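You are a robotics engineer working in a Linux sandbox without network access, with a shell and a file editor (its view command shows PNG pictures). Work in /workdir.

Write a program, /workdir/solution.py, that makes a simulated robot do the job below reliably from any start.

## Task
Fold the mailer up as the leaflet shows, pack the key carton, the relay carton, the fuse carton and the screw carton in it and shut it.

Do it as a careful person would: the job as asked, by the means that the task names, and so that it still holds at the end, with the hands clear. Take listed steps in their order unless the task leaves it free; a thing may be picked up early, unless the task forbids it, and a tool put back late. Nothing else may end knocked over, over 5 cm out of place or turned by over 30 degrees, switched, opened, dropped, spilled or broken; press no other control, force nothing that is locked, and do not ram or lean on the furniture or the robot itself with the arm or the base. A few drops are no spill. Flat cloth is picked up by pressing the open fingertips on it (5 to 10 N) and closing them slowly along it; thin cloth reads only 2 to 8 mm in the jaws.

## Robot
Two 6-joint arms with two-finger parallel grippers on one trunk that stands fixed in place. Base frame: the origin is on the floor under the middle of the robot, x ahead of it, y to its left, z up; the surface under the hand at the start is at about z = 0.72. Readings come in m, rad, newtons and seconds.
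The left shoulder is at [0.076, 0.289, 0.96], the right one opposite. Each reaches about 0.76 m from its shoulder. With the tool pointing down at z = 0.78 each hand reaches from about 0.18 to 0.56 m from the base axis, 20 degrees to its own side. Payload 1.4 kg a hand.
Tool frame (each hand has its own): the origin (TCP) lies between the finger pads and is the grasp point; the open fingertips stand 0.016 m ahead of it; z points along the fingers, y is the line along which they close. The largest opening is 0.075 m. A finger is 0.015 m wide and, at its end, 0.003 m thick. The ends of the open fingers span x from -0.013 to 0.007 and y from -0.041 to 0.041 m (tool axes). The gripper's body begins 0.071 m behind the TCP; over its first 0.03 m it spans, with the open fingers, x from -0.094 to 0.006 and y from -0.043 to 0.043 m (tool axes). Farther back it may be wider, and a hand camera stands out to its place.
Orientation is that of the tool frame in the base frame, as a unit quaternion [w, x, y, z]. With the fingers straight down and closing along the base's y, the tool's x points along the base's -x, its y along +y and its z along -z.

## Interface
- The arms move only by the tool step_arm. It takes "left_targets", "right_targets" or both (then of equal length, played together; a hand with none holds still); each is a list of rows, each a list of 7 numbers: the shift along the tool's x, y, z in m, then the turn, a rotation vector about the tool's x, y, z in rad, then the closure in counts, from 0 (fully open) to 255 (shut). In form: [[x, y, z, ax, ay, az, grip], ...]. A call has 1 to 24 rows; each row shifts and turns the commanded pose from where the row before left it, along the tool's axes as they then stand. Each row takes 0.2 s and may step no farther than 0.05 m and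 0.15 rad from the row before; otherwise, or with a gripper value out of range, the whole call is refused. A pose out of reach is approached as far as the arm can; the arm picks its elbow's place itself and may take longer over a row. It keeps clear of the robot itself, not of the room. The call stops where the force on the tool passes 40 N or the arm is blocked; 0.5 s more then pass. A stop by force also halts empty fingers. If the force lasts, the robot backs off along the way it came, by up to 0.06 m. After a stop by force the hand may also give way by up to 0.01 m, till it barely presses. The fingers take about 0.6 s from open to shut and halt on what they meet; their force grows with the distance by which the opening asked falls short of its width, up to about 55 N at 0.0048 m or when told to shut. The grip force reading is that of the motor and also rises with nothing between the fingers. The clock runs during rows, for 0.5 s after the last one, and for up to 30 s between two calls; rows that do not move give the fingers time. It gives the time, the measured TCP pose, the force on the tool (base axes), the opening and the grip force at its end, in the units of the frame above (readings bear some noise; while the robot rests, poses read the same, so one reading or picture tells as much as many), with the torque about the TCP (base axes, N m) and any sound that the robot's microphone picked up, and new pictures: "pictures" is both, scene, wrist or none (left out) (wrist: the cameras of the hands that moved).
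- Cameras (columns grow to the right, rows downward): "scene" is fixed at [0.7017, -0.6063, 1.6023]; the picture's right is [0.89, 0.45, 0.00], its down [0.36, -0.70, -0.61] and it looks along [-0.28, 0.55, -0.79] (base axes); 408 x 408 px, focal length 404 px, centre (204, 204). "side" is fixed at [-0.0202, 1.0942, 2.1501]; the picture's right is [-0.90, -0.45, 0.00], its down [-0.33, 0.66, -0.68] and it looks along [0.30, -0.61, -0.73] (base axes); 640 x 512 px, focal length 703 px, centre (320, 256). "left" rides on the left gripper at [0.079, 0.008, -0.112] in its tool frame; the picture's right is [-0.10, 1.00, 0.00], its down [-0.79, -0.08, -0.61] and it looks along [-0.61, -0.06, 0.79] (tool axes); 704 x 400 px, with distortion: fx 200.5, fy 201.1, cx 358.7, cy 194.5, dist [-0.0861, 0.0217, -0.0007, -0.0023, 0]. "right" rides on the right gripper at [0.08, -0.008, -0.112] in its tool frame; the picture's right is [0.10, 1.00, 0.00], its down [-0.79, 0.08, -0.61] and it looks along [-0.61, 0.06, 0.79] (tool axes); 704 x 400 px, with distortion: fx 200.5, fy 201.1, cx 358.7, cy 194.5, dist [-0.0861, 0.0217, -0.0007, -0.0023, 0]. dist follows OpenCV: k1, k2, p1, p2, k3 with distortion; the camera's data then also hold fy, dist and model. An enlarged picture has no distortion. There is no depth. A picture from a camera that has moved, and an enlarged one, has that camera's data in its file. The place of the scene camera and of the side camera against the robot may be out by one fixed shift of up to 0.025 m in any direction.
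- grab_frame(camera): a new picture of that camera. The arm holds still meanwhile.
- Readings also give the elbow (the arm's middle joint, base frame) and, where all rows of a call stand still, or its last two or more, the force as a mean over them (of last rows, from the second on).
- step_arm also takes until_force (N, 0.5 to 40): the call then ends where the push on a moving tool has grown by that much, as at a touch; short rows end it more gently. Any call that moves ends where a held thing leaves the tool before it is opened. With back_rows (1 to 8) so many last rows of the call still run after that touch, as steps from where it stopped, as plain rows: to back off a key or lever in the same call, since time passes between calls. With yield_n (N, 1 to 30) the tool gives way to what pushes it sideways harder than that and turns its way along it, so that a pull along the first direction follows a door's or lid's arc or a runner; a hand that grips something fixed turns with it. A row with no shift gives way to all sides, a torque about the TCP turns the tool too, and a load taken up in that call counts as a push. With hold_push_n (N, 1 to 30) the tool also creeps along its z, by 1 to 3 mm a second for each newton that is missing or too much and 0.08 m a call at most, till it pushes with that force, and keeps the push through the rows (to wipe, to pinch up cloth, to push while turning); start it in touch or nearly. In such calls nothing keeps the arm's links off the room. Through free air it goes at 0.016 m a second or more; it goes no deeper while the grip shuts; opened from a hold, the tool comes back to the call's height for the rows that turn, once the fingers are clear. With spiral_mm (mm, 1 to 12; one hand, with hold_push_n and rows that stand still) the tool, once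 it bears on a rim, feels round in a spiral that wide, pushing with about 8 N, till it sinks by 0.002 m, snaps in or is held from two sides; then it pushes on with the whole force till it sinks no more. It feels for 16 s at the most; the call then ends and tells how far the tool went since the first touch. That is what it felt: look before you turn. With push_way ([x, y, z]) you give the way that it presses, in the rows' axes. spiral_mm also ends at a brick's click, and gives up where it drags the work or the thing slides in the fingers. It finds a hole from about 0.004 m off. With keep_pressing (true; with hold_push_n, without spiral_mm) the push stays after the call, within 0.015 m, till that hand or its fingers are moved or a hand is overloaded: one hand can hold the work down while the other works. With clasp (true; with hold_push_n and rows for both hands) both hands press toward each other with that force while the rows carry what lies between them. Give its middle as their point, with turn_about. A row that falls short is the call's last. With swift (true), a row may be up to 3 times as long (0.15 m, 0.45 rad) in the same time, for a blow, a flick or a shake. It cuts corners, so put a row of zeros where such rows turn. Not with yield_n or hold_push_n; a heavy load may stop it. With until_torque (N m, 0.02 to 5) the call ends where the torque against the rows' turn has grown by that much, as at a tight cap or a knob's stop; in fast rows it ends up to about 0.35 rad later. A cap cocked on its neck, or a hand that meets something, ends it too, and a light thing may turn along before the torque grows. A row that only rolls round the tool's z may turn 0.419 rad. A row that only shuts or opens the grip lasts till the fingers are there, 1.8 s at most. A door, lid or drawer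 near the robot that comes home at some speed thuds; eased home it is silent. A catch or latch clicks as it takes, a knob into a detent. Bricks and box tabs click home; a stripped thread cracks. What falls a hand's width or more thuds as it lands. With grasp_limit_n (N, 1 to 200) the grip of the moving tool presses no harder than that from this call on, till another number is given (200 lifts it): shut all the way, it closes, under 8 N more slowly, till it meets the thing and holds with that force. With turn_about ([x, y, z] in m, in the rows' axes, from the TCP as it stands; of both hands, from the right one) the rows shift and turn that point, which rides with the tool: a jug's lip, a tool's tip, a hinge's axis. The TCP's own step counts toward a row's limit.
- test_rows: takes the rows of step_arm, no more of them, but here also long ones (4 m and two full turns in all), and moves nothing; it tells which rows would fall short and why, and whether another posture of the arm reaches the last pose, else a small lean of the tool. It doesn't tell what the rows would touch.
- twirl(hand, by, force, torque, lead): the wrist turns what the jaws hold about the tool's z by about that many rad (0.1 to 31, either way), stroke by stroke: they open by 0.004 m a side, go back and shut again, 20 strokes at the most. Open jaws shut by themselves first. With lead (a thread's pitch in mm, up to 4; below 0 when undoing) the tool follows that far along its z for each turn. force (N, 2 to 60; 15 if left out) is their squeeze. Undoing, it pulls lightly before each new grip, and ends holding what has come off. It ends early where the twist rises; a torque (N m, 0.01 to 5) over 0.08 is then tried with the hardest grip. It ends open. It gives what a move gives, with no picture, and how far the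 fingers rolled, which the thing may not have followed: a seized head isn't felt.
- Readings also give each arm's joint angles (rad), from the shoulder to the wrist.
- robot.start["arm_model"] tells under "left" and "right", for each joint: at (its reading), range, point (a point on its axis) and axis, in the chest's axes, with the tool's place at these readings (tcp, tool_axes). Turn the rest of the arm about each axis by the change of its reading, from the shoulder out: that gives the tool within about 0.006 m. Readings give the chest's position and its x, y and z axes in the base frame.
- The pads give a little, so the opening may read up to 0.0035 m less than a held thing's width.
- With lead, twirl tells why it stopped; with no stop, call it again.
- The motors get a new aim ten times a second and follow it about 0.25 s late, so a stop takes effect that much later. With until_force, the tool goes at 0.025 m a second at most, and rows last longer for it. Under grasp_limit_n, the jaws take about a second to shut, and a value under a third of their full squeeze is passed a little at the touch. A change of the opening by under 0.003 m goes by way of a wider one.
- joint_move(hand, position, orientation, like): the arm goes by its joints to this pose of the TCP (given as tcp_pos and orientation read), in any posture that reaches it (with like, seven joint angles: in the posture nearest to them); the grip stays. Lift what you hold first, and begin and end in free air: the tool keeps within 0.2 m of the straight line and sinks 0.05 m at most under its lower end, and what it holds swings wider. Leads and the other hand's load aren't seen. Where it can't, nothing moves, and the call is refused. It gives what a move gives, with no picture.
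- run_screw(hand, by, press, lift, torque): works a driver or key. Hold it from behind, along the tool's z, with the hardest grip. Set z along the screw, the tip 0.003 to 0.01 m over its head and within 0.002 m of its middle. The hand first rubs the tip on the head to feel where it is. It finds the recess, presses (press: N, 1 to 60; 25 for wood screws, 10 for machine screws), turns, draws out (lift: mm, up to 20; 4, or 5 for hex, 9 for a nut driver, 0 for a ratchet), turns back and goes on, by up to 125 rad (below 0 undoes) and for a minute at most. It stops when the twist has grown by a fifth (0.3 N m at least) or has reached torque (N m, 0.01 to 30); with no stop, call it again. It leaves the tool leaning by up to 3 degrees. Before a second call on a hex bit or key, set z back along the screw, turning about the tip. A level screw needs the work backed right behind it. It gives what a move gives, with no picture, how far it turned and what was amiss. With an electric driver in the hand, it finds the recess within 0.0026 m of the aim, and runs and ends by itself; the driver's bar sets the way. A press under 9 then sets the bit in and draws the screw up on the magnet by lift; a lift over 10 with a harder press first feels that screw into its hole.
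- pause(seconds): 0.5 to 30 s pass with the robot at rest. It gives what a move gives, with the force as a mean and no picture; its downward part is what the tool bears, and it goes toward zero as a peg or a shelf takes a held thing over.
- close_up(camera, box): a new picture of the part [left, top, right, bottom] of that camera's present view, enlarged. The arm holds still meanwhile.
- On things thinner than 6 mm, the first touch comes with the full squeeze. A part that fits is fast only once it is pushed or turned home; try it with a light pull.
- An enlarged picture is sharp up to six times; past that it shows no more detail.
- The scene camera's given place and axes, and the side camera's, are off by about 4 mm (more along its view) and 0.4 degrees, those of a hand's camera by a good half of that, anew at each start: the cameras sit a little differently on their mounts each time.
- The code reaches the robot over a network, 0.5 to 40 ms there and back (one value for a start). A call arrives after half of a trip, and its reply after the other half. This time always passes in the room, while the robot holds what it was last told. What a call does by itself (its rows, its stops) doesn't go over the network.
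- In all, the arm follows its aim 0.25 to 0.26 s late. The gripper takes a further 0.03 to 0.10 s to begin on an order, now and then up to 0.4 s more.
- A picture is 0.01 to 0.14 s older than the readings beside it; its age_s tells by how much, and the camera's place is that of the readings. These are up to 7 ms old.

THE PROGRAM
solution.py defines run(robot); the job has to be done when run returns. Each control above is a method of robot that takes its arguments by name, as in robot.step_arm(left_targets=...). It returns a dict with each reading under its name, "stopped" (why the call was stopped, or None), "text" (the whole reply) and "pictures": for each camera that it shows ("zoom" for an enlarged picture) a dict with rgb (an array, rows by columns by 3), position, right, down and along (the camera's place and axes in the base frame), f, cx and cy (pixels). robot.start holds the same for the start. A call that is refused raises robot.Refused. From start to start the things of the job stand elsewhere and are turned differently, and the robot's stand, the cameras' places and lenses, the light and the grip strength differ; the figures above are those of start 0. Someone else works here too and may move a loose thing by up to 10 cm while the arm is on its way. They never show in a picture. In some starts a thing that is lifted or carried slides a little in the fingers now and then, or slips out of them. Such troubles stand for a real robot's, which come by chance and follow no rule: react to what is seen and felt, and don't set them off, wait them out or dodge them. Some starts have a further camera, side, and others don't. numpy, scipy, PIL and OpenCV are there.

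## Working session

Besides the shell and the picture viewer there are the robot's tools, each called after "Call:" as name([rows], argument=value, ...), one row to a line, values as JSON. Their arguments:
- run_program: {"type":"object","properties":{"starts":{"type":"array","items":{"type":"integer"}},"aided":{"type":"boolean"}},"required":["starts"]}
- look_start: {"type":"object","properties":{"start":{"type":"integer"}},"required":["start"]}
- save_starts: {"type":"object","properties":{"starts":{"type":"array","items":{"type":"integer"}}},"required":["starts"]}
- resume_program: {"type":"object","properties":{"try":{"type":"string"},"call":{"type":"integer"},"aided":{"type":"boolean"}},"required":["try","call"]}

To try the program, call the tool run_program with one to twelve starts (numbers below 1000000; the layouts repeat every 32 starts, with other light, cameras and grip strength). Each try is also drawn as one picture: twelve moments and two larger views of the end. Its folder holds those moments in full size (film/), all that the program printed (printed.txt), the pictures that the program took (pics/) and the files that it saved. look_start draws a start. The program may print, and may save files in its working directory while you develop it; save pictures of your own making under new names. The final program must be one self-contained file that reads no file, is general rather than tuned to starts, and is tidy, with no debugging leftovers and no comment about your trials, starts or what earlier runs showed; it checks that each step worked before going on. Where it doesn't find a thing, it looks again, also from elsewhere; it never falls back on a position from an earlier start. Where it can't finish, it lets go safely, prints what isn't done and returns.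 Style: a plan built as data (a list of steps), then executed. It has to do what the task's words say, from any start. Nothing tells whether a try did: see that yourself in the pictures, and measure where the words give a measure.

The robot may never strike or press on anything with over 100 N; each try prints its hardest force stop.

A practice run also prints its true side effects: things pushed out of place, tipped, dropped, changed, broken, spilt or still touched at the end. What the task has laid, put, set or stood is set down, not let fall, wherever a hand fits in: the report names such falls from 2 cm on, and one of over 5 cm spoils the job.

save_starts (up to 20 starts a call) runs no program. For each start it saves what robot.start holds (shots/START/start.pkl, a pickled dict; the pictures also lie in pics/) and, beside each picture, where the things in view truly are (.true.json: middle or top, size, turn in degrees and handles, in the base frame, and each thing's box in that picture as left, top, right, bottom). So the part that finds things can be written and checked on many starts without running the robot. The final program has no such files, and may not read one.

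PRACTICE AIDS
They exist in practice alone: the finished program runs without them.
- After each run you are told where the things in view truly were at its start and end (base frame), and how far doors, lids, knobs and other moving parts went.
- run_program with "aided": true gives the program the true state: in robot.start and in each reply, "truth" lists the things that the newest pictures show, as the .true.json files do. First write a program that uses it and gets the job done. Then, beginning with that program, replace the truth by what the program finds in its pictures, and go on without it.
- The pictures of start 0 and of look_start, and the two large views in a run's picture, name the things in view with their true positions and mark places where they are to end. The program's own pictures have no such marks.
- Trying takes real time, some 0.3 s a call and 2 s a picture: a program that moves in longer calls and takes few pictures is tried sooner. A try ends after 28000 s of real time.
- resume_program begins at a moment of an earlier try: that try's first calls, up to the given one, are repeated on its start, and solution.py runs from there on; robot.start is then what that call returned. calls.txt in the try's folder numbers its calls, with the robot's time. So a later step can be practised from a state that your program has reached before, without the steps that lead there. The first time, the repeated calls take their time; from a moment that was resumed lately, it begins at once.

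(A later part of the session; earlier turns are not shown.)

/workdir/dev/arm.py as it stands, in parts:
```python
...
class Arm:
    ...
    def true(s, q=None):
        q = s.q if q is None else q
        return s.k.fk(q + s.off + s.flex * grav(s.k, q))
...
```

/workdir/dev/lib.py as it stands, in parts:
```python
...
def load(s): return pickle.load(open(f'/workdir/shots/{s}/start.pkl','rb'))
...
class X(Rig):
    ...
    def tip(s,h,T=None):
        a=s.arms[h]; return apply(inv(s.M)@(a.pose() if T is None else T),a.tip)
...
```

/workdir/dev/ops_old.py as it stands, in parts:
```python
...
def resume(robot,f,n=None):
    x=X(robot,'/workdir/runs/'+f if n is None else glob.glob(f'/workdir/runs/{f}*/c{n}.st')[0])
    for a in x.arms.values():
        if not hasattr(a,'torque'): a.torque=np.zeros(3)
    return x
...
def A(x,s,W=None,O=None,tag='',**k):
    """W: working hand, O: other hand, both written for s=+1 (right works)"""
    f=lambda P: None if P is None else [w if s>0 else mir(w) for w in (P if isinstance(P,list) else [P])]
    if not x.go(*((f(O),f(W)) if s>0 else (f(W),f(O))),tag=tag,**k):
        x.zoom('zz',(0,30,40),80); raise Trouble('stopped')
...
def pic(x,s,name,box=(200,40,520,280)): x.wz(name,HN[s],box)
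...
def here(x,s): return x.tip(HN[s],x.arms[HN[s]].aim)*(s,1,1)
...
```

```bash
cd /workdir; cat src/p4_see.py; cat dev/dry.py dev/chk.py dev/show.sh; cat runs/043_start28/solution.py; cat runs/038_start28/solution.py; ls runs | tail -60 | tr '\n' ' '
```

```text
# ---------------------------------------------------------------- pictures


class View:
    """A picture with its camera; `pose` is the camera's place in the base frame."""

    def __init__(self, picture, arm=None):
        self.arm, self.rgb = arm, picture['rgb']
        self.image = cv2.GaussianBlur(self.rgb.astype(np.float32), (0, 0), .6)
        self.focal = np.array([picture['f'], picture.get('fy', picture['f'])])
        self.centre = np.array([picture['cx'], picture['cy']]) - .5
        self.dist = picture.get('dist')
        if arm:
            self.q, self.gap, self.pose = arm.q, arm.gap, arm.pose() @ arm.mount
        else:
            axes = np.column_stack([picture['right'], picture['down'], picture['along']])
            self.pose = frame(np.array(picture['position']) * 1e3, Rotation.from_matrix(axes).as_matrix())

    def project(self, P):
        """Pixels of points given in the camera's frame."""
        x, y = np.moveaxis(np.clip(P[..., :2] / np.maximum(P[..., 2:], 1), -3, 3), -1, 0)
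        if self.dist is not None:
            k1, k2, p1, p2 = self.dist[:4]
            r = x * x + y * y
            s = 1 + k1 * r + k2 * r * r
            x, y = x * s + 2 * p1 * x * y + p2 * (r + 2 * x * x), y * s + p1 * (r + 2 * y * y) + 2 * p2 * x * y
        return np.stack([x, y], -1) * self.focal + self.centre

    def holds(self, P, border=3):
        u = self.project(P)
        return (P[..., 2] > 20) & (u > border).all(-1) & (u < np.array(self.rgb.shape[1::-1]) - 1 - border).all(-1)

    def sample(self, u):
        flat = u.reshape(-1, 2).astype(np.float32)
        padded = np.vstack([flat, np.zeros((-len(flat) % 256 + 256, 2), np.float32)]).reshape(-1, 256, 2)
        values = cv2.remap(self.image, padded, None, cv2.INTER_LINEAR, borderMode=cv2.BORDER_REPLICATE)
        return values.reshape(-1, 3)[:len(flat)].reshape(*u.shape[:-1], 3)

    def outline(self, P, D):
        """Pixels and picture normals of edge points P with directions D, in the camera's frame."""
        u = self.project(P)
        t = unit(self.project(P + D * .1) - u)
        return u, np.stack([-t[..., 1], t[..., 0]], -1)


def warmth(rgb):
    """Above 0 on card, below 0 on the bench."""
    return (rgb[..., 0] - rgb[..., 2]) / (rgb.sum(-1) + 30)


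def is_card(rgb):
    r, g, b = np.moveaxis(rgb, -1, 0)
    return (warmth(rgb) > .07) & (g - b > .25 * (r - b)) & (g - b < .85 * (r - b))


def find_blank(views, near=None):
    """Match the blank's shape to the card and bench colours of the views, laid out on the bench."""
    cell, half = (5, 64) if near is None else (3, 106)
    centre, span = (np.array([400, -80]), 70) if near is None else (near[:2, 3], 22)
    grid = np.moveaxis(np.mgrid[-span - half:span + half + 1, -span - half:span + half + 1], 0, -1) * cell + centre
    points = np.dstack([grid, np.full(grid.shape[:2], BENCH + CARD)])
    votes = np.zeros(grid.shape[:2], np.float32)
    for view in views:
        P = apply(inv(view.pose), points)
        rgb = view.sample(view.project(P))
        votes += view.holds(P) * (is_card(rgb) * 1. - (warmth(rgb) < -.06))
    best = []
    for yaw in np.arange(-180, 180, 3) if near is None else yaw_of(near) + np.arange(-18, 19, 1.5):
        shape = np.zeros((2 * half + 1,) * 2, np.uint8)
        for panel in PANELS.values():
            corners = np.array(panel[3]) @ turn((0, 0, 1), yaw)[:2, :2].T / cell + half
            cv2.fillPoly(shape, [np.round(corners[:, ::-1] * 16).astype(np.int32)], 1, shift=4)
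        rim = cv2.dilate(shape, np.ones((int(50 / cell) | 1,) * 2)) - shape
        score = cv2.matchTemplate(np.clip(votes, -1, 1), shape - rim.astype(np.float32), cv2.TM_CCORR) / shape.sum()
        i, j = np.unravel_index(score.argmax(), score.shape)
        best.append((score[i, j], *(centre + (np.array([i, j]) - span) * cell), yaw))
    score, x, y, yaw = max(best)
    return flat_frame(x, y, yaw), score


def fit_flat(view, place, panels=NAMES):
    """The flat blank's pose in the camera's frame, its information matrix and the number of edge points found."""
    cut = EDGES[(EDGES[:, 5] == 0) & np.isin(EDGES[:, 0], [NAMES.index(n) for n in panels])]
    P, D = np.c_[cut[:, 1:3], np.full(len(cut), CARD)], np.c_[cut[:, 3:5], np.zeros(len(cut))]
    T = inv(view.pose) @ place
    for radius in (20, 14, 10, 6, 4, 3, 2, 2):
        u, n = view.outline(apply(T, P), D @ T[:3, :3].T)
        s = np.arange(-radius - 3, radius + 3.01, .5)
        v = view.sample(u[:, None] + n[:, None] * s[:, None])
        drop = v[:, 4:-8, 0] - v[:, 8:-4, 0]
        edge = is_card(v[:, 2:-10]) & ((warmth(v[:, 12:]) < -.05) | (radius < 5) & (v[:, 9:-3, 0] < .6 * v[:, 2:-10, 0]))
        score = drop * edge * np.exp(-.35 * (s[6:-6] / radius) ** 2)
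        k, rows = score.argmax(1), np.arange(len(P))
        found = (score[rows, k] > 15) & (k > 0) & (k < score.shape[1] - 1) & view.holds(apply(T, P))
        if found.sum() < 40:
            return T, np.zeros((6, 6)), 0
        k = np.clip(k, 1, score.shape[1] - 2)
        a, b, c = drop[rows, k - 1], drop[rows, k], drop[rows, k + 1]
        target = (u * n).sum(1) + s[6:-6][k] + .5 * np.clip(.5 * (a - c) / (a - 2 * b + c - 1e-6), -1, 1)

        def miss(A):
            return ((view.project(apply(A, P)) * n).sum(1) - target)[found]
        for _ in range(3):
            r = miss(T)
            J = np.stack([(miss(twist(e * 1e-4) @ T) - r) * 1e4 for e in np.eye(6)], 1)
            weight = 1 / (1 + (r / max(.5, radius / 3)) ** 2)
            info = J.T @ (J * weight[:, None])
            T = twist(-np.linalg.solve(info + np.diag([1e-2] * 3 + [1e2] * 3), J.T @ (weight * r))) @ T
    return T, info, int((np.abs(r) < .7).sum())


FINGER_OUTLINE = np.array([(3, 9.1, -8), (3, 7, 4), (3, 3.6, 22), (3, 0, 16), (-4.7, 0, 16), (-14, 0, 6), (-23, 0, -6)])


def sight_fingers(view):
    """How far the camera sits from its nominal place on the hand, from the outline of the open fingers."""
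    t = (np.arange(5)[:, None, None] + .5) / 5
    steps = np.diff(FINGER_OUTLINE, axis=0)
    P, D = (FINGER_OUTLINE[:-1] + t * steps + (0, OPEN / 2, 0)).reshape(-1, 3), np.tile(steps, (5, 1))
    P, D = np.vstack([P, P * (1, -1, 1)]), unit(np.vstack([D, D * (-1, 1, -1)]))
    T = inv(view.arm.nominal_mount)

    def outline(shift):
        return view.outline(apply(T, P - shift), D @ T[:3, :3].T)
    u, n = outline(np.zeros(3))
    shifts = np.mgrid[-13:14, -13:14].reshape(2, -1).T
    inside, outside = (view.sample(u + shifts[:, None] + k * n) for k in (-1.5, 1.5))
    score = np.minimum(np.linalg.norm(outside - inside, axis=-1), 60) - 2 * np.maximum(np.ptp(inside, axis=-1) - 20, 0)
    target = u + np.repeat(shifts[score.reshape(len(shifts), 2, -1).sum(2).argmax(0)], len(P) // 2, 0)
    shift = least_squares(lambda d: (outline(d)[0] - target).ravel(), np.zeros(3)).x
    s = np.arange(-2.5, 2.51, .1)
    for _ in range(2):
        u, n = outline(shift)
        line = u[:, None] + n[:, None] * s[:, None]
        contrast = np.linalg.norm(view.sample(line + .7 * n[:, None]) - view.sample(line - .7 * n[:, None]), axis=-1)
        target, found = (u * n).sum(1) + s[contrast.argmax(1)], contrast.max(1) > 15
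        shift = least_squares(lambda d: ((outline(d)[0] * n).sum(1) - target) * found, shift, loss='cauchy', f_scale=.5).x
    return shift


def calibrate(arms, sights, place):
    """Fit both arms' joint offsets, gains and camera mounts, and the blank's place, to sights of the flat blank."""
    fingers = {h: np.median([sight_fingers(v) for v, _, _ in sights if v.arm is arms[h]], 0) for h in HANDS}
    floor = np.diag(np.r_[[.4] * 3, [.002] * 3] ** 2)
    terms = [(v, T, v.arm.gravity(v.q), np.linalg.cholesky(np.linalg.inv(np.linalg.inv(info) + floor)).T) for v, T, info in sights]
    spread = np.r_[[.1] * 6, [.015] * 6, [.4] * 3, [.004] * 3]

    rest = {h: (arm.jacobian(arm.at)[1], arm.gravity(arm.at)) for h, arm in arms.items()}

    def unpack(x):
        sets = {}
        for h, p in zip(HANDS, x[3:].reshape(2, -1) * spread):
            nominal = arms[h].nominal_mount
            sets[h] = p[:6], p[6:12], frame(nominal[:3, 3] + fingers[h] + p[12:15], nominal[:3, :3]) @ twist(np.r_[0, 0, 0, p[15:]])
        return place @ flat_frame(*x[:3], z=0), sets

    def misses(x):
        M, sets = unpack(x)
        out = [x[3:], x[:3] / (20, 20, 5)]
        for h, (J, load) in rest.items():
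            out.append(J @ (sets[h][0] + FLEX * load) / (4, 6, 3, .04, .04, .04))
        for view, T, load, root in terms:
            offset, gain, mount = sets[view.arm.hand]
            out.append(root @ untwist(inv(view.arm.chain(view.q + offset + gain * (view.q - view.arm.at) + FLEX * load)[0] @ mount) @ M @ inv(T)))
        return np.concatenate(out)
    fit = least_squares(misses, np.zeros(39), loss='soft_l1', f_scale=2, max_nfev=15)
    place, sets = unpack(fit.x)
    for h in HANDS:
        arms[h].offset, arms[h].gain, arms[h].mount = sets[h]
    return place, np.sqrt(np.mean(fit.fun[51:] ** 2))

import sys; sys.path.insert(0,'/workdir/dev')
import ops, chk, io, contextlib
from ops import *
class Dry(X):
    """Plays ops without a robot; reports reach and clearance at the waypoints."""
    def __init__(s,x0=373,y0=-120,yaw=-91,start=28,full=True,ang=None):
        s.c=chk.C(x0,y0,yaw,start); s.arms=s.c.arms; s.M=s.c.M; s.ang=dict(ang or {}); s.fullcheck=full; s.worst=[]; s.dry=True; s.th={}; s.flat=list(NAMES)
        s.st={h:dict(p=np.array((a.side*150.,0,150)),R=N,tip=TIP,opening=75) for h,a in s.arms.items()}
        for h,a in s.arms.items(): a.aim=s.M@frame(s.st[h]['p'],N)@frame(-TIP)
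    def p(s,*a): pass
    def zoom(s,*a,**k): pass
    def wz(s,*a,**k): pass
    def pic(s,*a,**k): pass
    def go(s,L=None,R=None,tag='',**k):
        P={h:(p if isinstance(p,list) else [p]) for h,p in zip(HANDS,(L,R)) if p is not None}; n=max(map(len,P.values()))
        for i in range(n):
            for h,path in P.items():
                w=path[min(i,len(path)-1)]; t=s.st[h]; a=s.arms[h]
                if w['tip'] is not None:
                    t['p']=t['p']+t['R']@(np.array(w['tip'],float)-t['tip']); t['tip']=np.array(w['tip'],float)
                for key in('p','R','opening'):
                    if w[key] is not None: t[key]=np.array(w[key],float)
                s.ang.update(w.get('ang',{})); a.tip=t['tip']; a.aim=s.M@frame(t['p'],t['R'])@frame(-t['tip'])
                c=a.command(a.aim,s.M[:3,:3]@w['push']); room=a.reach(a.aim); rc=a.reach(c); cam=apply(c,(86,0,-117))
                plat=(cam[0]-190)/200 if 735<cam[2]<880 else 1
                s.worst.append((round(min(room,rc+.05,plat),2),tag,h[0],i,'plat' if plat<min(room,rc+.05) else ''))
            if s.fullcheck:
                b=io.StringIO()
                with contextlib.redirect_stdout(b): s.c.check(s.ang,*[(t['p'],t['R'],float(t['opening']),t['tip']) for t in(s.st['left'],s.st['right'])],tag=f'{tag}.{i}',draw=tag in getattr(s,'drawtags',()) and i==n-1)
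                o=b.getvalue().strip(); import re
                if re.search(r'[fb]:\w+=|MISS|\(j|bench|plat',re.sub(r'f:(fl|lo|li|lt|ro|ri|rt)=-?\d','',o)) or int(o.split('hands=')[1])<25: print(o)
        return True
    def report(s,n=4): return sorted(set(s.worst))[:n]
ops.fix=ops.meas=ops.follow=lambda *a,**k:None
from scipy.spatial import cKDTree
_PP={}
def panel_pts(ang,skip=('floor',)):
    out=[]
    for n,T in panel_frames(ang).items():
        if n in skip: continue
        if n not in _PP:
            O=np.array(PANELS[n][3],np.float32); g=np.mgrid[O[:,0].min():O[:,0].max()+1:5,O[:,1].min():O[:,1].max()+1:5].reshape(2,-1).T
            g=np.array([q for q in g if cv2.pointPolygonTest(O,tuple(map(float,q)),False)>=0]); e=EDGES[EDGES[:,0]==NAMES.index(n)][:,1:3]
            _PP[n]=np.c_[np.vstack([g,e]),np.full(len(g)+len(e),1.4)]
        P=apply(T,_PP[n]); out.append(P[P[:,2]>5])
    return np.vstack(out)
def hand_pts(c,h,p,R,gap,tip):
    a=c.arms[h]; T=frame(p,R)@frame(-np.array(tip,float)); q,miss=a.solve(c.M@T,a.at); f,b=chk.hand(gap)
    return np.vstack([apply(T,f),apply(T,b),apply(inv(c.M),chk.armpts(a,None,q))]),(a.room(q) if miss<1 else -1)
class Rec(Dry):
    """Records what one hand and the card sweep."""
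    def __init__(s,*a,h='right',tags=None,**k): Dry.__init__(s,*a,full=False,**k); s.h=h; s.card=[]; s.hand=[]; s.tags=tags
    def go(s,L=None,R=None,tag='',**k):
        path=R if s.h=='right' else L
        for w in ([] if path is None else path if isinstance(path,list) else [path]):
            Dry.go(s,**{'R' if s.h=='right' else 'L':w},tag=tag)
            if s.tags and tag not in s.tags: continue
            t=s.st[s.h]; s.card.append(panel_pts(s.ang)); s.hand.append(hand_pts(s.c,s.h,t['p'],t['R'],float(t['opening']),t['tip'])[0][::2])
        return True
def best_hold(x,h='left',box=((-90,20),(-50,45)),n=900,cost=lambda v:0,Ms=((365,-100,-90),(395,-40,-90))):
    card,hand=cKDTree(np.vstack(x.card)),cKDTree(np.vstack(x.hand)); cs=[chk.C(*m) for m in Ms]; rng=np.random.default_rng(0)
    lo=np.array([box[0][0],box[1][0],-45,-20,-20.]); hi=np.array([box[0][1],box[1][1],45,45,200.]); res=[]
    def ev(v):
        R=ori(*v[2:]); p=np.array((*v[:2],2)); P,room=hand_pts(cs[0],h,p,R,0,TIP); P=P[::2]
        room=min(room,*[c.arms[h].reach(c.M@frame(p,R)@frame(-TIP)) for c in cs[1:]])
        dc,dh=card.query(P,distance_upper_bound=60)[0].min(),hand.query(P,distance_upper_bound=90)[0].min(); cam=apply(cs[0].M@frame(p,R)@frame(-TIP),(86,0,-117))
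        tilt=np.degrees(np.arccos(-R[2,2]))
        return min(dc,dh-22,room*100-15,(cam[0]-205 if cam[2]<880 else 99),22)-.15*max(0,tilt-20)-cost(v),round(min(dc,60)),round(min(dh,90)),round(room,2),round(tilt)
    for i in range(n):
        v=rng.uniform(lo,hi) if i<n/3 else np.clip(res[rng.integers(4)][1]+rng.normal(size=5)*(6,6,4,4,12),lo,hi)
        res.append((ev(v),v)); res.sort(key=lambda r:-r[0][0])
    for r in res[:2]: print(np.round(r[0],2),np.round(r[1]))
import sys; sys.path.insert(0,'/workdir/dev')
from lib import *
from scipy.spatial import cKDTree
def boxpts(lo,hi,st=8):
    g=[np.linspace(a,b,max(2,int((b-a)/st)+1)) for a,b in zip(lo,hi)]
    P=np.stack(np.meshgrid(*g,indexing='ij'),-1).reshape(-1,3)
    return P[(np.isclose(P,lo)|np.isclose(P,hi)).any(1)]
def cyl(a,b,r,st=10):
    a,b=np.array(a,float),np.array(b,float); d=unit(b-a); u=unit(np.cross(d,(0.3,0.5,0.8))); v=np.cross(d,u)
    return np.array([a+(b-a)*t+r*(u*cos(k)+v*sin(k)) for t in np.linspace(0,1,int(np.linalg.norm(b-a)/st)+2) for k in range(0,360,24)])
_F=[]
for z in np.arange(16,-60,-3.):
    xm=np.interp(-z,[-16,-6,6,25,38,47,50],[-5,-14,-23,-42,-56,-74,-94]); th=np.interp(-z,[-16,-4,8,55],[3,7,9,28])
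    for x in np.linspace(6.5,xm,int((6.5-xm)/4)+2):
        for y in (0,th): _F.append((x,y,z))
_F=np.array(_F)
_B=np.vstack([boxpts((-94,-43,-83),(6,43,-60)),cyl((-44,0,-83),(-44,0,-150),29),boxpts((64,-24,-142),(108,24,-98)),boxpts((-15,-12,-135),(64,12,-120))])
def hand(gap): 
    f=_F+(0,gap/2,0); return np.vstack([f,f*(1,-1,1)]),_B
def armpts(a,T,q):
    _,A,P=a.chain(q+a.error(q))
    return np.vstack([cyl(P[5],P[4],32),cyl(P[4],P[3],34),cyl(P[3],P[2],32,20),cyl(P[4]-A[4]*35,P[4]+A[4]*35,30),cyl(P[3]-A[3]*38,P[3]+A[3]*38,30)])
def panel_dist(P,ang,skip=()):
    out={}
    for n,T in panel_frames(ang).items():
        if n in skip: continue
        Q=apply(inv(T),P); O=np.array(PANELS[n][3],float); A,B=O,np.roll(O,-1,0)
        d=Q[:,None,:2]-A; e=B-A; t=np.clip((d*e).sum(-1)/((e*e).sum(-1)+1e-9),0,1); dd=np.linalg.norm(d-t[...,None]*e,axis=-1).min(1)
        ins=((((A[:,1]>Q[:,1,None])!=(B[:,1]>Q[:,1,None]))&(Q[:,0,None]<A[:,0]+(Q[:,1,None]-A[:,1])*e[:,0]/(e[:,1]+1e-12))).sum(1)%2)==1
        out[n]=np.hypot(np.where(ins,0,dd),Q[:,2]-1.4)-1.4
    return out
def ab(n): return {'floor':'fl','front':'F','back':'B'}.get(n) or (n if ' ' not in n else ''.join(w[0] for w in n.split()))
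class C:
    def __init__(s,x0=385,y0=-60,yaw=-90,start=28):
        st=load(start); s.arms={h:Arm(st,h) for h in HANDS}; s.M=flat_frame(x0,y0,yaw); s.ims=[]
    def check(s,ang,L=None,R=None,tag='',draw=False,thr=12):
        """L,R=(p,R,gap,tip)"""
        o=tag+' '; pts={}
        for h,w in zip(HANDS,(L,R)):
            if w is None: continue
            p,Rm,gap,tip=w; a=s.arms[h]; T=frame(p,Rm)@frame(-np.array(tip,float)); q,miss=a.solve(s.M@T,a.at); f,b=hand(gap)
            f,b=apply(T,f),apply(T,b); l=apply(inv(s.M),armpts(a,None,q)); pts[h]=np.vstack([f,b,l]); room=a.room(q)
            k=np.argmin(np.minimum(q-a.range[:,0],a.range[:,1]-q))
            o+=f"| {h[0].upper()} room {room:.2f}{'(j%d)'%k if room<.15 else ''}{' MISS%.0f'%miss if miss>1 else ''} "
            far=np.linalg.norm(f-p,axis=1)>14
            for nm,P in(('f',f[far]),('b',np.vstack([b,l]))):
                for n,d in panel_dist(P,ang).items():
                    if d.min()<(thr if nm=='b' else 3): o+=f"{nm}:{ab(n)}={d.min():.0f} "
            if b[:,2].min()<12: o+=f'bench={b[:,2].min():.0f} '
            W=apply(s.M,pts[h][:len(f)+len(b)+200]); d=np.hypot(np.maximum(W[:,0]-160,0),np.maximum(np.abs(W[:,2]-870)-20,0)).min()
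            if d<25: o+=f'plat={d:.0f} '
        if len(pts)==2: o+=f"| hands={cKDTree(pts['left']).query(pts['right'])[0].min():.0f}"
        print(o)
        if draw: s.draw(ang,pts,tag)
    def draw(s,ang,pts,tag):
        row=[]
        for U in (np.array([[1,0,0],[0,-1,0]]),np.array([[1,0,0],[0,0,-1]]),np.array([[0,1,0],[0,0,-1]])):
            im=np.full((330,470,3),255,np.uint8); c=np.array([235,190 if U[1,1] else 310]); f=lambda P:(P@U.T*.85+c).round().astype(int)
            for h,P in pts.items():
                u=f(P); u=u[(u>=0).all(1)&(u<(470,330)).all(1)]; im[u[:,1],u[:,0]]=(0,0,255) if h=='left' else (220,0,0)
            for n,T in panel_frames(ang).items(): cv2.polylines(im,[f(apply(T,[(*v,1.4) for v in PANELS[n][3]])).astype(np.int32)],True,(0,130,0),1)
            cv2.putText(im,tag,(4,14),0,.45,(0,0,0)); row.append(im)
        s.ims+=row
    def show(s): grid(s.ims,3)
def both(**k): return {f'{h} {n.replace("_"," ")}':v for n,v in k.items() for h in HANDS}
if __name__=='__main__':
    c=C(); a=c.arms['right']; T,A,P=a.chain(a.at); print(apply(inv(T),P)); print(A@T[:3,:3]); print(a.range, a.at, P)
#!/bin/bash
cd /workdir; n=$(ls runs | sort -n | tail -1 | cut -d_ -f1)
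for r in runs/${n}_*; do echo "== $r"; cat $r/log.txt; grep -A12 Traceback $r/printed.txt | tail -8; done
[ -n "$1" ] && python3 dev/mont.py "$1" ${2:-3} ${3:-0.7} $(ls -d runs/${n}_start${4}* | head -1)
exit 0
import sys; sys.path.insert(0,'/workdir/dev')
from ops import *
def run(robot):
    x=X(robot); x.calib(); anchor(x)
    front_wall(x,1); follow(x)
    back_wall(x,1); follow(x)
    A(x,1,O=unhold(x,1,40)+holdpath((-70,-10),ori(-25,5),z=40),tag='hold')
    ears(x,1,40,86,'c'); follow(x)
    A(x,-1,[to(here(x,-1)),to((70,-10,110)),to((150,0,120),ori(20))],tag='off')
    A(x,-1,O=[to((-50,0,110))]+holdpath((-35,0),ori(-15,5),z=110),tag='hold')
    ears(x,-1,38,80,'d'); follow(x)
    nudge_front(x,-1,76)
    A(x,-1,to((130,0,130),N),unhold(x,-1,110)+[to((-160,0,110),N)],tag='off'); x.zoom('e0',(0,30,40),70); follow(x)
    pinch(x,1,(161,0),0,N,end=-33)
    A(x,1,to((150,0,130),ori(0,10))); pic(x,1,'e1')
import sys; sys.path.insert(0,'/workdir/dev')
from ops import *
def run(robot):
    x=resume(robot,'037',156); x.M=x.M@flat_frame(0,3,-1,0)
    A(x,-1,earP(60,2,0,8),tag='press')
    s=1; raise_side(x,s); pic(x,s,'z3')
    A(x,s,[e2(a) for a in(30,45,60)],speed=10,tag='60'); pic(x,s,'z4')
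    ear_turn(x,-1,60,90,2,8); A(x,-1,earP(90,32,0,12),tag='press',wait=2); pic(x,1,'z4b'); x.zoom('z4c',(0,30,40),70)
    A(x,s,[e2(a,gap=g) for a,g in((63,15),(66,30),(70,45),(75,62),(80,62),(95,62))],speed=5,tag='95'); pic(x,s,'z5')
    A(x,s,[e2(a,gap=g) for a,g in((110,58),(125,52),(140,43))],speed=5,tag='140'); pic(x,s,'z6')
    A(x,s,[e2(a,gap=g) for a,g in((155,31),(170,19),(180,0))],speed=5,tag='180',wait=3); pic(x,s,'z7'); pic(x,-1,'z8')
010_start10 010_start27 011_start27 012_start27 013_start27 014_start27 015_start10 015_start27 016_start28 016_start4 017_start28 017_start4 018_start28 018_start4 019_start28 020_start28 021_start28 022_start28 023_start28 024_start28 025_start28 026_start28 027_start28 028_start28 029_start28 030_start28 031_start28 032_start28 033_start28 034_start28 035_start28 036_start28 037_start28 038_start28 039_start28 040_start28 041_start28 042_start28 043_start16 043_start28 043_start4 044_start16 044_start28 044_start4 045_start28 045_start4 046_start10 046_start28 046_start4 047_start10 047_start28 047_start4 048_start10 048_start28 048_start4 049_start10 049_start28 049_start4 050_start28 051_start28 
```

View /workdir/start0/pics/000_scene.png

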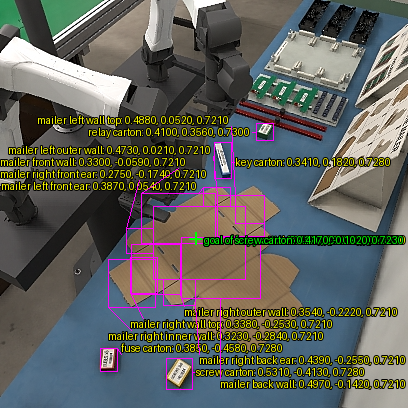

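```bash
cd /workdir; ls start0 start0/pics v; python3 -c "
import json
d=json.load(open('shots/28/pics/000_scene.true.json')) if __import__('os').path.exists('shots/28/pics/000_scene.true.json') else None
import glob
print(glob.glob('shots/28/pics/*'))
for t in d['things'][:30]: print(json.dumps(t)[:420])
"; tail -30 runs/051_start28/printed.txt
```

```text
start0:
pics

start0/pics:
000_left.json
000_left.png
000_right.json
000_right.png
000_scene.json
000_scene.png
000_side.json
000_side.png

v:
a.png
b.png
layouts.png
['shots/28/pics/000_scene.png', 'shots/28/pics/000_left.json', 'shots/28/pics/000_left.png', 'shots/28/pics/000_side.true.json', 'shots/28/pics/000_scene.json', 'shots/28/pics/000_scene.true.json', 'shots/28/pics/000_right.true.json', 'shots/28/pics/000_right.png', 'shots/28/pics/000_left.true.json', 'shots/28/pics/000_side.json', 'shots/28/pics/000_right.json', 'shots/28/pics/000_side.png']
{"name": "mailer", "centre": [0.373, -0.12, 0.721], "size": [0.206, 0.123, 0.003], "yaw": -91.0, "tilt": 0, "foot_top_z": [0.72, 0.723], "box": [176, 128, 232, 186]}
{"name": "key carton", "centre": [0.305, 0.154, 0.728], "size": [0.138, 0.024, 0.016], "yaw": -101.0, "tilt": 0, "foot_top_z": [0.72, 0.736], "box": [245, 205, 259, 256]}
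{"name": "mailer inside", "top": [0.377, -0.12, 0.723], "size": [0.162, 0.096], "yaw": -91.0}
{"name": "relay carton", "centre": [0.5, 0.094, 0.73], "size": [0.05, 0.036, 0.021], "yaw": -6.0, "tilt": 0, "foot_top_z": [0.72, 0.741], "box": [156, 212, 178, 230]}
{"name": "fuse carton", "centre": [0.466, -0.332, 0.728], "size": [0.042, 0.03, 0.016], "yaw": -17.0, "tilt": 0, "foot_top_z": [0.72, 0.736], "box": [152, 104, 167, 115]}
{"name": "screw carton", "centre": [0.334, -0.416, 0.728], "size": [0.046, 0.034, 0.016], "yaw": -169.0, "tilt": 0, "foot_top_z": [0.72, 0.736], "box": [189, 82, 206, 95]}
{"name": "mailer left front ear", "centre": [0.283, 0.009, 0.721], "handles": [[0.288, 0.031, 0.721]], "moves": "turns", "axis": [1.0, -0.02, 0.0], "pivot": [0.281, -0.019, 0.721], "now": -0.0, "shut_open": [90.0, 0.0], "box": [233, 175, 256, 195]}
{"name": "mailer left outer wall", "centre": [0.375, 0.015, 0.721], "moves": "turns", "axis": [1.0, -0.02, 0.0], "pivot": [0.375, -0.017, 0.721], "now": 0.0, "shut_open": [90.0, 0.0], "box": [185, 179, 238, 204]}
{"name": "mailer left wall top", "centre": [0.376, 0.05, 0.721], "moves": "turns", "axis": [1.0, -0.02, 0.0], "pivot": [0.376, 0.046, 0.721], "now": 0.0, "shut_open": [90.0, 0.0], "box": [190, 197, 236, 205]}
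{"name": "mailer right front ear", "centre": [0.28, -0.246, 0.721], "handles": [[0.283, -0.268, 0.721]], "moves": "turns", "axis": [-1.0, 0.02, 0.0], "pivot": [0.278, -0.218, 0.721], "now": -0.0, "shut_open": [90.0, 0.0], "box": [215, 114, 237, 128]}
{"name": "mailer front wall", "centre": [0.28, -0.119, 0.721], "moves": "turns", "axis": [0.02, 1.0, 0.0], "pivot": [0.312, -0.119, 0.721], "now": 0.0, "shut_open": [90.0, 0.0], "box": [217, 126, 255, 179]}
{"name": "mailer right outer wall", "centre": [0.371, -0.255, 0.721], "moves": "turns", "axis": [-1.0, 0.02, 0.0], "pivot": [0.372, -0.223, 0.721], "now": 0.0, "shut_open": [90.0, 0.0], "box": [172, 114, 217, 133]}
{"name": "mailer left inner wall", "centre": [0.376, 0.084, 0.721], "handles": [[0.377, 0.107, 0.721]], "moves": "turns", "axis": [1.0, -0.02, 0.0], "pivot": [0.376, 0.053, 0.721], "now": 0.0, "shut_open": [90.0, 0.0], "box": [191, 199, 241, 226]}
{"name": "mailer right wall top", "centre": [0.371, -0.29, 0.721], "moves": "turns", "axis": [-1.0, 0.02, 0.0], "pivot": [0.371, -0.286, 0.721], "now": 0.0, "shut_open": [90.0, 0.0], "box": [173, 113, 212, 118]}
{"name": "mailer right inner wall", "centre": [0.37, -0.324, 0.721], "handles": [[0.37, -0.347, 0.721]], "moves": "turns", "axis": [-1.0, 0.02, 0.0], "pivot": [0.371, -0.293, 0.721], "now": 0.0, "shut_open": [90.0, 0.0], "box": [172, 101, 211, 117]}
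{"name": "mailer right back ear", "centre": [0.463, -0.249, 0.721], "handles": [[0.459, -0.271, 0.721]], "moves": "turns", "axis": [-1.0, 0.02, 0.0], "pivot": [0.465, -0.221, 0.721], "now": 0.0, "shut_open": [90.0, 0.0], "box": [154, 121, 174, 136]}
Traceback (most recent call last):
  File "solution.py", line 5, in run
    front_pinch(x,1); back_wall(x,1); back_over(x,1); front_wall(x,1); x.zoom('d',(0,0,60),80)
                                                      ~~~~~~~~~~^^^^^
  File "/workdir/dev/ops.py", line 88, in front_wall
    A(x,s,[arc(a,I(a,(90,170),(4,8))) for a in(80,90,105,120,135,150,165,176)],speed=8,tag='176',wait=2); pic(x,s,tag+'1')
    ~^^^^^^^^^^^^^^^^^^^^^^^^^^^^^^^^^^^^^^^^^^^^^^^^^^^^^^^^^^^^^^^^^^^^^^^^^^^^^^^^^^^^^^^^^^^^^^^^^^^
  File "/workdir/dev/ops.py", line 19, in A
    x.zoom('zz',(0,30,40),80); raise Trouble('stopped')
                               ^^^^^^^^^^^^^^^^^^^^^^^^
lib.Trouble: stopped
```

```bash
cd /workdir; for r in 034 035 036 037 038 039 040 041 042; do echo "== $r"; sed -n '3,$p' runs/${r}_start28/solution.py | cut -c1-230; grep -v '^#' runs/${r}_start28/log.txt | cut -c1-170; done
```

```text
== 034
def run(robot):
    x=resume(robot,'033',135); s=-1
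    nudge_front(x,s,64)
    A(x,s,to((130,0,130),N),unhold(x,s,110)+[to((-160,0,110),N)],tag='off'); x.zoom('z0',(0,30,40),70)
    pinch(x,1,(161,0),0,N,end=-33)
    A(x,1,to((260,0,70),ori(50,15),opening=0,tip=TIP)); pic(x,1,'z1')
    ear_grip(x,-1,28,tag='z2'); x.zoom('z3',(0,30,40),70); pic(x,1,'z4')
    s=1
    def e1(a,r,f=1.2,P=1): 
        T=panel_frames({'right outer':a})['right outer']
        return to(apply(T,(103.2+r,-5,-3)),ori(I(a,(10,90),(50,20)),I(a,(0,60),(15,30))),push=T[:3,2]*f-T[:3,0]*P)
    A(x,s,[to((248,-5,15)),to((246,-5,2),speed=5),to((224,-5,2),push=(-1,0,0),speed=3)],tag='edge'); pic(x,s,'z5')
    A(x,s,[e1(a,r) for a,r in((8,121),(20,119),(35,117))],speed=10,tag='35'); pic(x,s,'z6')
    A(x,s,[e1(a,115) for a in(50,65,80,92)],speed=15,tag='92'); pic(x,s,'z7'); x.zoom('z8',(0,30,40),70)
    z0 lbe=89 lfe=86 rbe=88 rfe=88 M[-4,1,1],1,0
    z1 F=80 lbe=89 lfe=86 rfe=88 riw=9 rwt=1 M[-4,1,2],1,0
    zz lbe=89 lfe=86 rfe=88 riw=9 rwt=1 M[-4,1,2],1,0
== 035
def run(robot):
    x=resume(robot,'034',148); A(x,1,to((200,-15,120),ori(0,28)))
    ear_grip(x,-1,28,tag='z2'); x.zoom('z3',(0,30,40),70); pic(x,1,'z4')
    s=1
    def e1(a,r,f=1.2,P=1): 
        T=panel_frames({'right outer':a})['right outer']
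        return to(apply(T,(103.2+r,-5,-3)),ori(I(a,(10,90),(50,20)),I(a,(0,60),(15,30))),push=T[:3,2]*f-T[:3,0]*P)
    A(x,s,[to((255,-5,70),ori(50,15)),to((248,-5,15)),to((246,-5,2),speed=5),to((224,-5,2),push=(-1,0,0),speed=3)],tag='edge'); pic(x,s,'z5')
    A(x,s,[e1(a,r) for a,r in((8,121),(20,119),(35,117))],speed=10,tag='35'); pic(x,s,'z6')
    A(x,s,[e1(a,115) for a in(50,65,80,92)],speed=15,tag='92'); pic(x,s,'z7'); x.zoom('z8',(0,30,40),70)
    zz B=30 F=80 lbe=89 lfe=86 rbe=88 rfe=88 rwt=1 M[-4,1,1],1,0
== 036
import re
def run(robot):
    x=resume(robot,'034',148); a=x.arms['right']
    for phi,fin in((15,90),(30,90),(45,90),(0,90),(10,180),(25,180)):
        o=f'{phi} {fin}: '
        for z in(-20,20,60,100,150):
            R=turn((0,0,1),-90)@leaning(phi,90,fin)
            T0=frame((420,-200,720+z),R)@frame(-TIP)
            v=untwist(inv(a.sent)@T0); rows=[[*(v[:3]/1e3),*v[3:],255]]
            d=R.T@np.array([-.008,0,0]); rows+=[[*map(float,d),0,0,0,255]]*23
            t=robot.test_rows(right_targets=[[float(q) for q in r] for r in rows])['text']
            m=re.search(r'row (\d+)[^;]*?: ([^;]*);',t)
            if m:
                k=int(m.group(1)); X_=420-8*(k-1); cam=apply(frame((X_,-200,720+z),R)@frame(-TIP),(80,-8,-112))
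                o+=f"z{z}: x{X_} cam{ints(cam[::2])} {m.group(2)[-12:]} | "
            else: o+=f'z{z}: ok | '
        x.p(o)
    x.p(t)
    A(x,1,to((200,-15,120),ori(0,0)))
    ear_grip(x,-1,28,tag='z2'); x.zoom('z3',(0,30,40),70); pic(x,1,'z4')
    s=1
    def e1(a,r,f=1.2,P=1): 
        T=panel_frames({'right outer':a})['right outer']
        return to(apply(T,(103.2+r,-5,-3)),ori(I(a,(10,90),(50,20)),I(a,(0,60),(15,28))),push=T[:3,2]*f-T[:3,0]*P)
    A(x,s,[to((255,-5,70),ori(50,15)),to((248,-5,15)),to((246,-5,2),speed=5),to((224,-5,2),push=(-1,0,0),speed=3)],tag='edge'); pic(x,s,'z5')
    A(x,s,[e1(a,r) for a,r in((8,121),(20,119),(35,117))],speed=10,tag='35'); pic(x,s,'z6')
    A(x,s,[e1(a,115) for a in(50,65,80,92)],speed=15,tag='92'); pic(x,s,'z7'); x.zoom('z8',(0,30,40),70)
15 90: z-20: x292 cam[183,803] robot's body | z20: x292 cam[183,843] robot's body | z60: ok | z100: ok | z150: ok | 
30 90: z-20: x300 cam[168,771] robot's body | z20: x316 cam[184,811] robot's body | z60: x316 cam[184,851] robot's body | z100: ok | z150: ok | 
45 90: z-20: x292 cam[146,735] robot's body | z20: x324 cam[178,775] robot's body | z60: x324 cam[178,815] robot's body | z100: x324 cam[178,855] robot's body | z150: ok 
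0 90: z-20: x260 cam[181,828] robot's body | z20: ok | z60: ok | z100: ok | z150: ok | 
10 180: z-20: ok | z20: ok | z60: ok | z100: ok | z150: ok | 
25 180: z-20: x260 cam[213,819] robot's body | z20: x244 cam[197,859] robot's body | z60: x244 cam[197,899] robot's body | z100: ok | z150: ok | 
every row is in reach
    z20 B=30 F=80 lbe=89 lfe=86 rfe=88 rwt=1 M[-4,1,1],1,0
    z21 F=80 lbe=90 lfe=86 rbe=88 rfe=88 rwt=1 M[-6,-1,1],2,0
    z3 B=58 lbe=90 lfe=86 rfe=88 riw=9 rwt=1 M[-5,-1,2],2,0
    z4 B=58 lbe=90 lfe=86 rfe=88 riw=9 rwt=1 M[-5,-1,2],2,0
    z5 B=58 lbe=90 lfe=86 riw=12 rwt=2 M[-5,0,2],3,0
    z6 B=58 lbe=91 lfe=86 low=1 rfe=88 riw=24 row=18 rwt=11 M[-6,-1,3],2,1
    z7 B=58 lbe=91 lfe=86 low=1 rfe=88 riw=19 row=78 rwt=8 M[-6,-2,3],2,1
    z8 B=58 lbe=91 lfe=86 low=1 rfe=88 riw=19 row=78 rwt=8 M[-6,-2,3],2,1
== 037
def run(robot):
    x=resume(robot,'034',148); A(x,1,to((150,0,130),ori(0,10)),grasp_limit_n=200)
    ear_take(x,1,29,0); ear_turn(x,1,29,61,0); pic(x,-1,'z0')
    ear_take(x,-1,60,2); A(x,1,[earP(61,32,opening=45),earP(61,32),earP(61,32),earP(61,32,70,speed=15),to((220,-5,120))],tag='let go')
    ear_turn(x,-1,60,91,2); A(x,-1,earP(91,33,0,12),tag='press',wait=2); pic(x,1,'z1'); x.zoom('z2',(0,30,40),70)
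    s=1; raise_side(x,s); pic(x,s,'z3')
    A(x,s,[e2(a) for a in(30,45,60)],speed=10,tag='60'); pic(x,s,'z4')
    A(x,s,[e2(a,gap=g) for a,g in((63,15),(66,30),(70,45),(75,62),(80,62),(95,62))],speed=5,tag='95'); pic(x,s,'z5')
    A(x,s,[e2(a,gap=g) for a,g in((110,58),(125,52),(140,43))],speed=5,tag='140'); pic(x,s,'z6')
    A(x,s,[e2(a,gap=g) for a,g in((155,31),(170,19),(180,0))],speed=5,tag='180',wait=3); pic(x,s,'z7'); pic(x,-1,'z8')
    z0 B=61 lbe=89 lfe=86 rbe=89 rfe=88 riw=9 rlw=18 rwt=1 M[-4,3,1],-0,0
    z1 B=92 F=80 lbe=91 lfe=86 riw=9 rlw=18 M[-4,3,2],-0,0
    z2 B=92 F=80 lbe=91 lfe=86 riw=9 rlw=18 M[-4,3,2],-0,0
    z3 lbe=91 lfe=86 rfe=88 riw=21 rlw=19 row=56 rwt=9 M[-4,3,2],-0,0
    z4 lbe=93 lfe=86 rbe=88 rfe=88 riw=16 rlw=20 row=26 rwt=70 M[-13,3,1],-1,0
    z5 lbe=93 lfe=86 rbe=88 rfe=88 riw=11 row=26 rwt=38 M[-13,3,1],-1,0
    z6 lbe=93 lfe=86 rbe=88 rfe=88 riw=11 row=26 rwt=38 M[-13,3,1],-1,0
    z7 lbe=90 lfe=86 rbe=88 rfe=88 riw=11 row=23 rwt=37 M[-6,7,2],2,0
    z8 lbe=90 lfe=86 rbe=88 rfe=88 riw=11 row=23 rwt=37 M[-6,7,2],2,0
== 038
def run(robot):
    x=resume(robot,'037',156); x.M=x.M@flat_frame(0,3,-1,0)
    A(x,-1,earP(60,2,0,8),tag='press')
    s=1; raise_side(x,s); pic(x,s,'z3')
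    A(x,s,[e2(a) for a in(30,45,60)],speed=10,tag='60'); pic(x,s,'z4')
    ear_turn(x,-1,60,90,2,8); A(x,-1,earP(90,32,0,12),tag='press',wait=2); pic(x,1,'z4b'); x.zoom('z4c',(0,30,40),70)
    A(x,s,[e2(a,gap=g) for a,g in((63,15),(66,30),(70,45),(75,62),(80,62),(95,62))],speed=5,tag='95'); pic(x,s,'z5')
    A(x,s,[e2(a,gap=g) for a,g in((110,58),(125,52),(140,43))],speed=5,tag='140'); pic(x,s,'z6')
    A(x,s,[e2(a,gap=g) for a,g in((155,31),(170,19),(180,0))],speed=5,tag='180',wait=3); pic(x,s,'z7'); pic(x,-1,'z8')
    z3 B=60 lbe=90 lfe=86 rfe=88 riw=19 row=78 rwt=8 M[-5,-1,2],-0,0
    z4 lbe=90 lfe=86 rbe=98 rfe=106 riw=30 row=93 rwt=25 M[-5,-1,1],-0,0
    z4b lbe=90 lfe=86 rbe=94 rfe=91 riw=30 rlw=8 row=90 rwt=29 M[-5,-1,1],-0,0
    z4c lbe=90 lfe=86 rbe=94 rfe=91 riw=30 rlw=8 row=90 rwt=29 M[-5,-1,1],-0,0
    z5 lbe=90 lfe=86 rbe=90 rfe=91 riw=59 row=90 rwt=38 M[-5,-1,1],-0,0
    z6 lbe=90 lfe=86 rbe=90 rfe=89 riw=113 row=89 rwt=38 M[-5,-1,1],-0,0
    z7 lbe=90 lfe=86 rbe=90 rfe=90 riw=124 row=90 rwt=55 M[-4,-1,1],-0,0
    z8 lbe=90 lfe=86 rbe=90 rfe=90 riw=124 row=90 rwt=55 M[-4,-1,1],-0,0
== 039
def run(robot):
    x=resume(robot,'038',169); s=1
    A(x,s,[e3(38,55,30,2,55,15),e3(38,55,15,3,50,12)],speed=5,tag='near'); pic(x,s,'z1')
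    A(x,s,[e3(60,50,14,7,45,10),e3(90,45,14,8,40,5)],speed=3,tag='top',wait=2); pic(x,s,'z2')
    A(x,s,[e3(90,52,25,5,38,0,2),e3(90,62,38,4,34,0,2)],speed=4,tag='150'); pic(x,s,'z3')
    A(x,s,[e3(90,72,44,3,24,0,2),e3(90,82,46,3,16,0,2)],speed=4,tag='172'); pic(x,s,'z4')
    A(x,s,[e3(90,90,46,0,0,0,4)],speed=4,tag='180',wait=3); pic(x,s,'z5')
    A(x,s,[e3(90,90,46,0,30,0,0)|dict(tip=(1,0,16))],speed=4,tag='open',wait=3); pic(x,s,'z6')
    z1 lbe=90 lfe=86 rbe=89 rfe=88 riw=55 rlw=6 row=86 rwt=37 M[-5,-1,1],-0,0
    z2 lbe=90 lfe=86 rbe=89 rfe=93 riw=82 rlw=13 row=82 rwt=33 M[-5,-1,1],-0,0
    zz lbe=90 lfe=86 rbe=89 rfe=89 riw=85 rlw=14 row=84 rwt=32 M[-5,0,2],-0,0
== 040
def run(robot):
    x=resume(robot,'038',161); s=1; x.M=x.M@flat_frame(-2,0,0,0)
    A(x,s,[e3(5,10,35,1,0,25,0,4),e3(5,10,14,1,0,25,0,4)],speed=8,tag='down'); pic(x,s,'z0')
    A(x,s,[e3(20,18,14,6,0,25,1,3),e3(45,20,14,7,0,25,1,3)],speed=3,tag='45',wait=2); pic(x,s,'z1')
    ear_turn(x,-1,60,90,2,8); A(x,-1,earP(90,32,0,12),tag='press',wait=2); pic(x,1,'z2')
    A(x,s,[e3(65,22,14,7,0,22,2,2),e3(90,22,14,8,0,18,3,1)],speed=3,tag='90',wait=2); pic(x,s,'z3')
    A(x,s,[e3(90,30,22,5,15,12,2),e3(90,45,32,4,30,5,2),e3(90,60,42,3,30,0,2)],speed=4,tag='150'); pic(x,s,'z4')
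    A(x,s,[e3(90,72,44,3,24,0,2),e3(90,82,46,3,16,0,2)],speed=4,tag='172'); pic(x,s,'z5')
    A(x,s,[e3(90,90,46,0,0,0,4)],speed=4,tag='180',wait=3); pic(x,s,'z6')
    A(x,s,[e3(90,90,46,0,30,0,0)|dict(tip=(1,0,16))],speed=4,tag='open',wait=3); pic(x,s,'z7')
    z0 lbe=90 lfe=86 rbe=88 rfe=89 riw=15 row=88 rwt=5 M[-3,-1,2],-0,0
    z1 lbe=90 lfe=86 rbe=113 rfe=142 riw=21 row=101 rwt=13 M[-3,-2,1],-0,0
    z2 lbe=90 lfe=86 rbe=108 rfe=98 riw=23 rlw=8 row=91 rwt=44 M[-3,-2,1],-0,0
    z3 lbe=90 lfe=86 rbe=115 rfe=99 riw=46 rlw=8 row=91 rwt=47 M[-3,-2,1],-0,0
    zz lbe=90 lfe=86 rbe=110 rfe=98 riw=39 rlw=8 row=91 rwt=47 M[-4,-2,1],-0,0
== 041
def run(robot):
    x=resume(robot,'038',174); s=1
    x.zoom('z0',(95,58,60),20); x.zoom('z1',(95,-58,60),20); x.wz('z2','right',(320,110,400,210))
    A(x,-1,earP(90,32,0,0,opening=30),tag='open',wait=3)
    A(x,-1,[earP(90,32,70),to((-20,10,110),ori(25,25))],tag='away',wait=1)
    x.wz('z3','left'); x.zoom('z4',(95,58,60),20)
    x.p({k:v['now'] for k,v in x.th.items() if 'now' in v})
    x.p(x.cams.keys())
    z0 lbe=90 lfe=86 rbe=90 rfe=90 riw=124 row=90 rwt=55 M[-4,-1,1],-0,0
    z1 lbe=90 lfe=86 rbe=90 rfe=90 riw=124 row=90 rwt=55 M[-4,-1,1],-0,0
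    z2 lbe=90 lfe=86 rbe=90 rfe=90 riw=124 row=90 rwt=55 M[-4,-1,1],-0,0
    z3 B=91 F=82 lid=-4 rbe=90 rfe=90 riw=122 rlw=9 row=90 rwt=57 tuck=-1 M[-4,0,2],-0,0
    z4 B=91 F=82 lid=-4 rbe=90 rfe=90 riw=122 rlw=9 row=90 rwt=57 tuck=-1 M[-4,0,2],-0,0
{'mailer left front ear': 85.6, 'mailer left outer wall': 0.5, 'mailer left wall top': -0.0, 'mailer right front ear': 89.9, 'mailer front wall': 81.9, 'mailer right oute
dict_keys(['scene', 'side'])
== 042
def run(robot):
    x=resume(robot,'041',181); s=1; x.M=x.M@flat_frame(-2,0,0,0)
    A(x,-1,[to((30,-85,110),ori(10,0,-30),opening=0,tip=TIP),to((30,-85,45),speed=15),to((30,-68,45),push=(0,2,0),speed=4)],tag='front',wait=1)
    A(x,s,[e3(80,92,44,3,20,0,0)],speed=4,tag='loose',wait=2); pic(x,s,'z0')
    A(x,-1,[to((30,-63,45),push=(0,6,0),speed=4)],tag='front',wait=2);  pic(x,-1,'z1')
    A(x,s,[e3(85,75,30,3,28,0,0),e3(90,75,38,3,25,0,4),e3(90,82,46,3,18,0,6)],speed=4,tag='172',wait=2); pic(x,s,'z2')
    A(x,s,[e3(90,90,50,0,0,0,6)],speed=4,tag='180',wait=3); pic(x,s,'z3')
    A(x,s,[e3(90,90,46,0,30,0,0)|dict(tip=(1,-4,16))],speed=4,tag='open',wait=3); pic(x,s,'z4')
    z0 B=82 F=91 lbe=89 lfe=86 rbe=90 rfe=90 riw=119 rlw=13 row=90 rwt=52 M[4,4,1],-2,0
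    z1 B=82 F=91 lbe=89 lfe=86 rbe=90 rfe=90 riw=121 rlw=13 row=90 rwt=50 M[18,28,2],-14,0
    z2 B=82 F=91 lbe=89 lfe=85 rbe=90 rfe=90 riw=123 rlw=13 row=90 rwt=55 M[24,29,1],-16,0
    z3 B=82 F=91 lbe=89 lfe=85 rbe=90 rfe=90 riw=122 rlw=13 row=90 rwt=58 M[17,35,4],-10,3
    z4 B=81 F=89 lbe=89 lfe=85 low=1 rbe=91 rfe=90 riw=116 row=90 rwt=46 M[20,34,3],-12,1
```

```bash
cd /workdir; cat runs/041_start28/log.txt | cut -c1-200; tail -12 runs/038_start28/log.txt | cut -c1-200; cat > solution.py <<'E'
import sys; sys.path.insert(0,'/workdir/dev')
from ops_old import *
def run(robot):
    x=resume(robot,'041',181); s=1
    p=here(x,1); x.p(p); R=None
    def P(z,f,**k): return to((p[0],p[1],z),push=(0,0,-f),**k)
    for lim,f in((12,18),(20,30)):
        A(x,s,P(p[2],0),tag='limit',wait=2,grasp_limit_n=lim)
        A(x,s,[P(p[2]-3,f*.6),P(p[2]-5,f)],speed=2,tag='slide',wait=3); pic(x,s,f'z{lim}',(300,90,420,230))
        p[2]=x.tip('right')[2]
E
```

```text
    z0 lbe=90 lfe=86 rbe=90 rfe=90 riw=124 row=90 rwt=55 M[-4,-1,1],-0,0
    z1 lbe=90 lfe=86 rbe=90 rfe=90 riw=124 row=90 rwt=55 M[-4,-1,1],-0,0
    z2 lbe=90 lfe=86 rbe=90 rfe=90 riw=124 row=90 rwt=55 M[-4,-1,1],-0,0
#178 open L[-106,12,25] e[-6,-11,-9] F[0,0,0] 
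#179 away L[17,7,107] e[-3,-3,-3] F[-2,-1,0] 
    z3 B=91 F=82 lid=-4 rbe=90 rfe=90 riw=122 rlw=9 row=90 rwt=57 tuck=-1 M[-4,0,2],-0,0
    z4 B=91 F=82 lid=-4 rbe=90 rfe=90 riw=122 rlw=9 row=90 rwt=57 tuck=-1 M[-4,0,2],-0,0
{'mailer left front ear': 85.6, 'mailer left outer wall': 0.5, 'mailer left wall top': -0.0, 'mailer right front ear': 89.9, 'mailer front wall': 81.9, 'mailer right outer wall': 90.4, 'mailer left in
dict_keys(['scene', 'side'])
    z4 lbe=90 lfe=86 rbe=98 rfe=106 riw=30 row=93 rwt=25 M[-5,-1,1],-0,0
#164 turn L[-99,18,38] e[1,-5,4] F[0,-1,12] gap2.3 
#165 press L[-99,18,38] e[1,-6,4] F[0,-1,13] gap2.3 
    z4b lbe=90 lfe=86 rbe=94 rfe=91 riw=30 rlw=8 row=90 rwt=29 M[-5,-1,1],-0,0
    z4c lbe=90 lfe=86 rbe=94 rfe=91 riw=30 rlw=8 row=90 rwt=29 M[-5,-1,1],-0,0
#168 95 R[48,-16,67] e[-4,-4,0] F[-1,1,3] 
    z5 lbe=90 lfe=86 rbe=90 rfe=91 riw=59 row=90 rwt=38 M[-5,-1,1],-0,0
#170 140 R[72,-16,31] e[6,-4,-2] F[1,-1,3] 
    z6 lbe=90 lfe=86 rbe=90 rfe=89 riw=113 row=89 rwt=38 M[-5,-1,1],-0,0
#172 180 R[98,-14,25] e[3,-2,6] F[-1,-4,11] gap8.0 
    z7 lbe=90 lfe=86 rbe=90 rfe=90 riw=124 row=90 rwt=55 M[-4,-1,1],-0,0
    z8 lbe=90 lfe=86 rbe=90 rfe=90 riw=124 row=90 rwt=55 M[-4,-1,1],-0,0
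```

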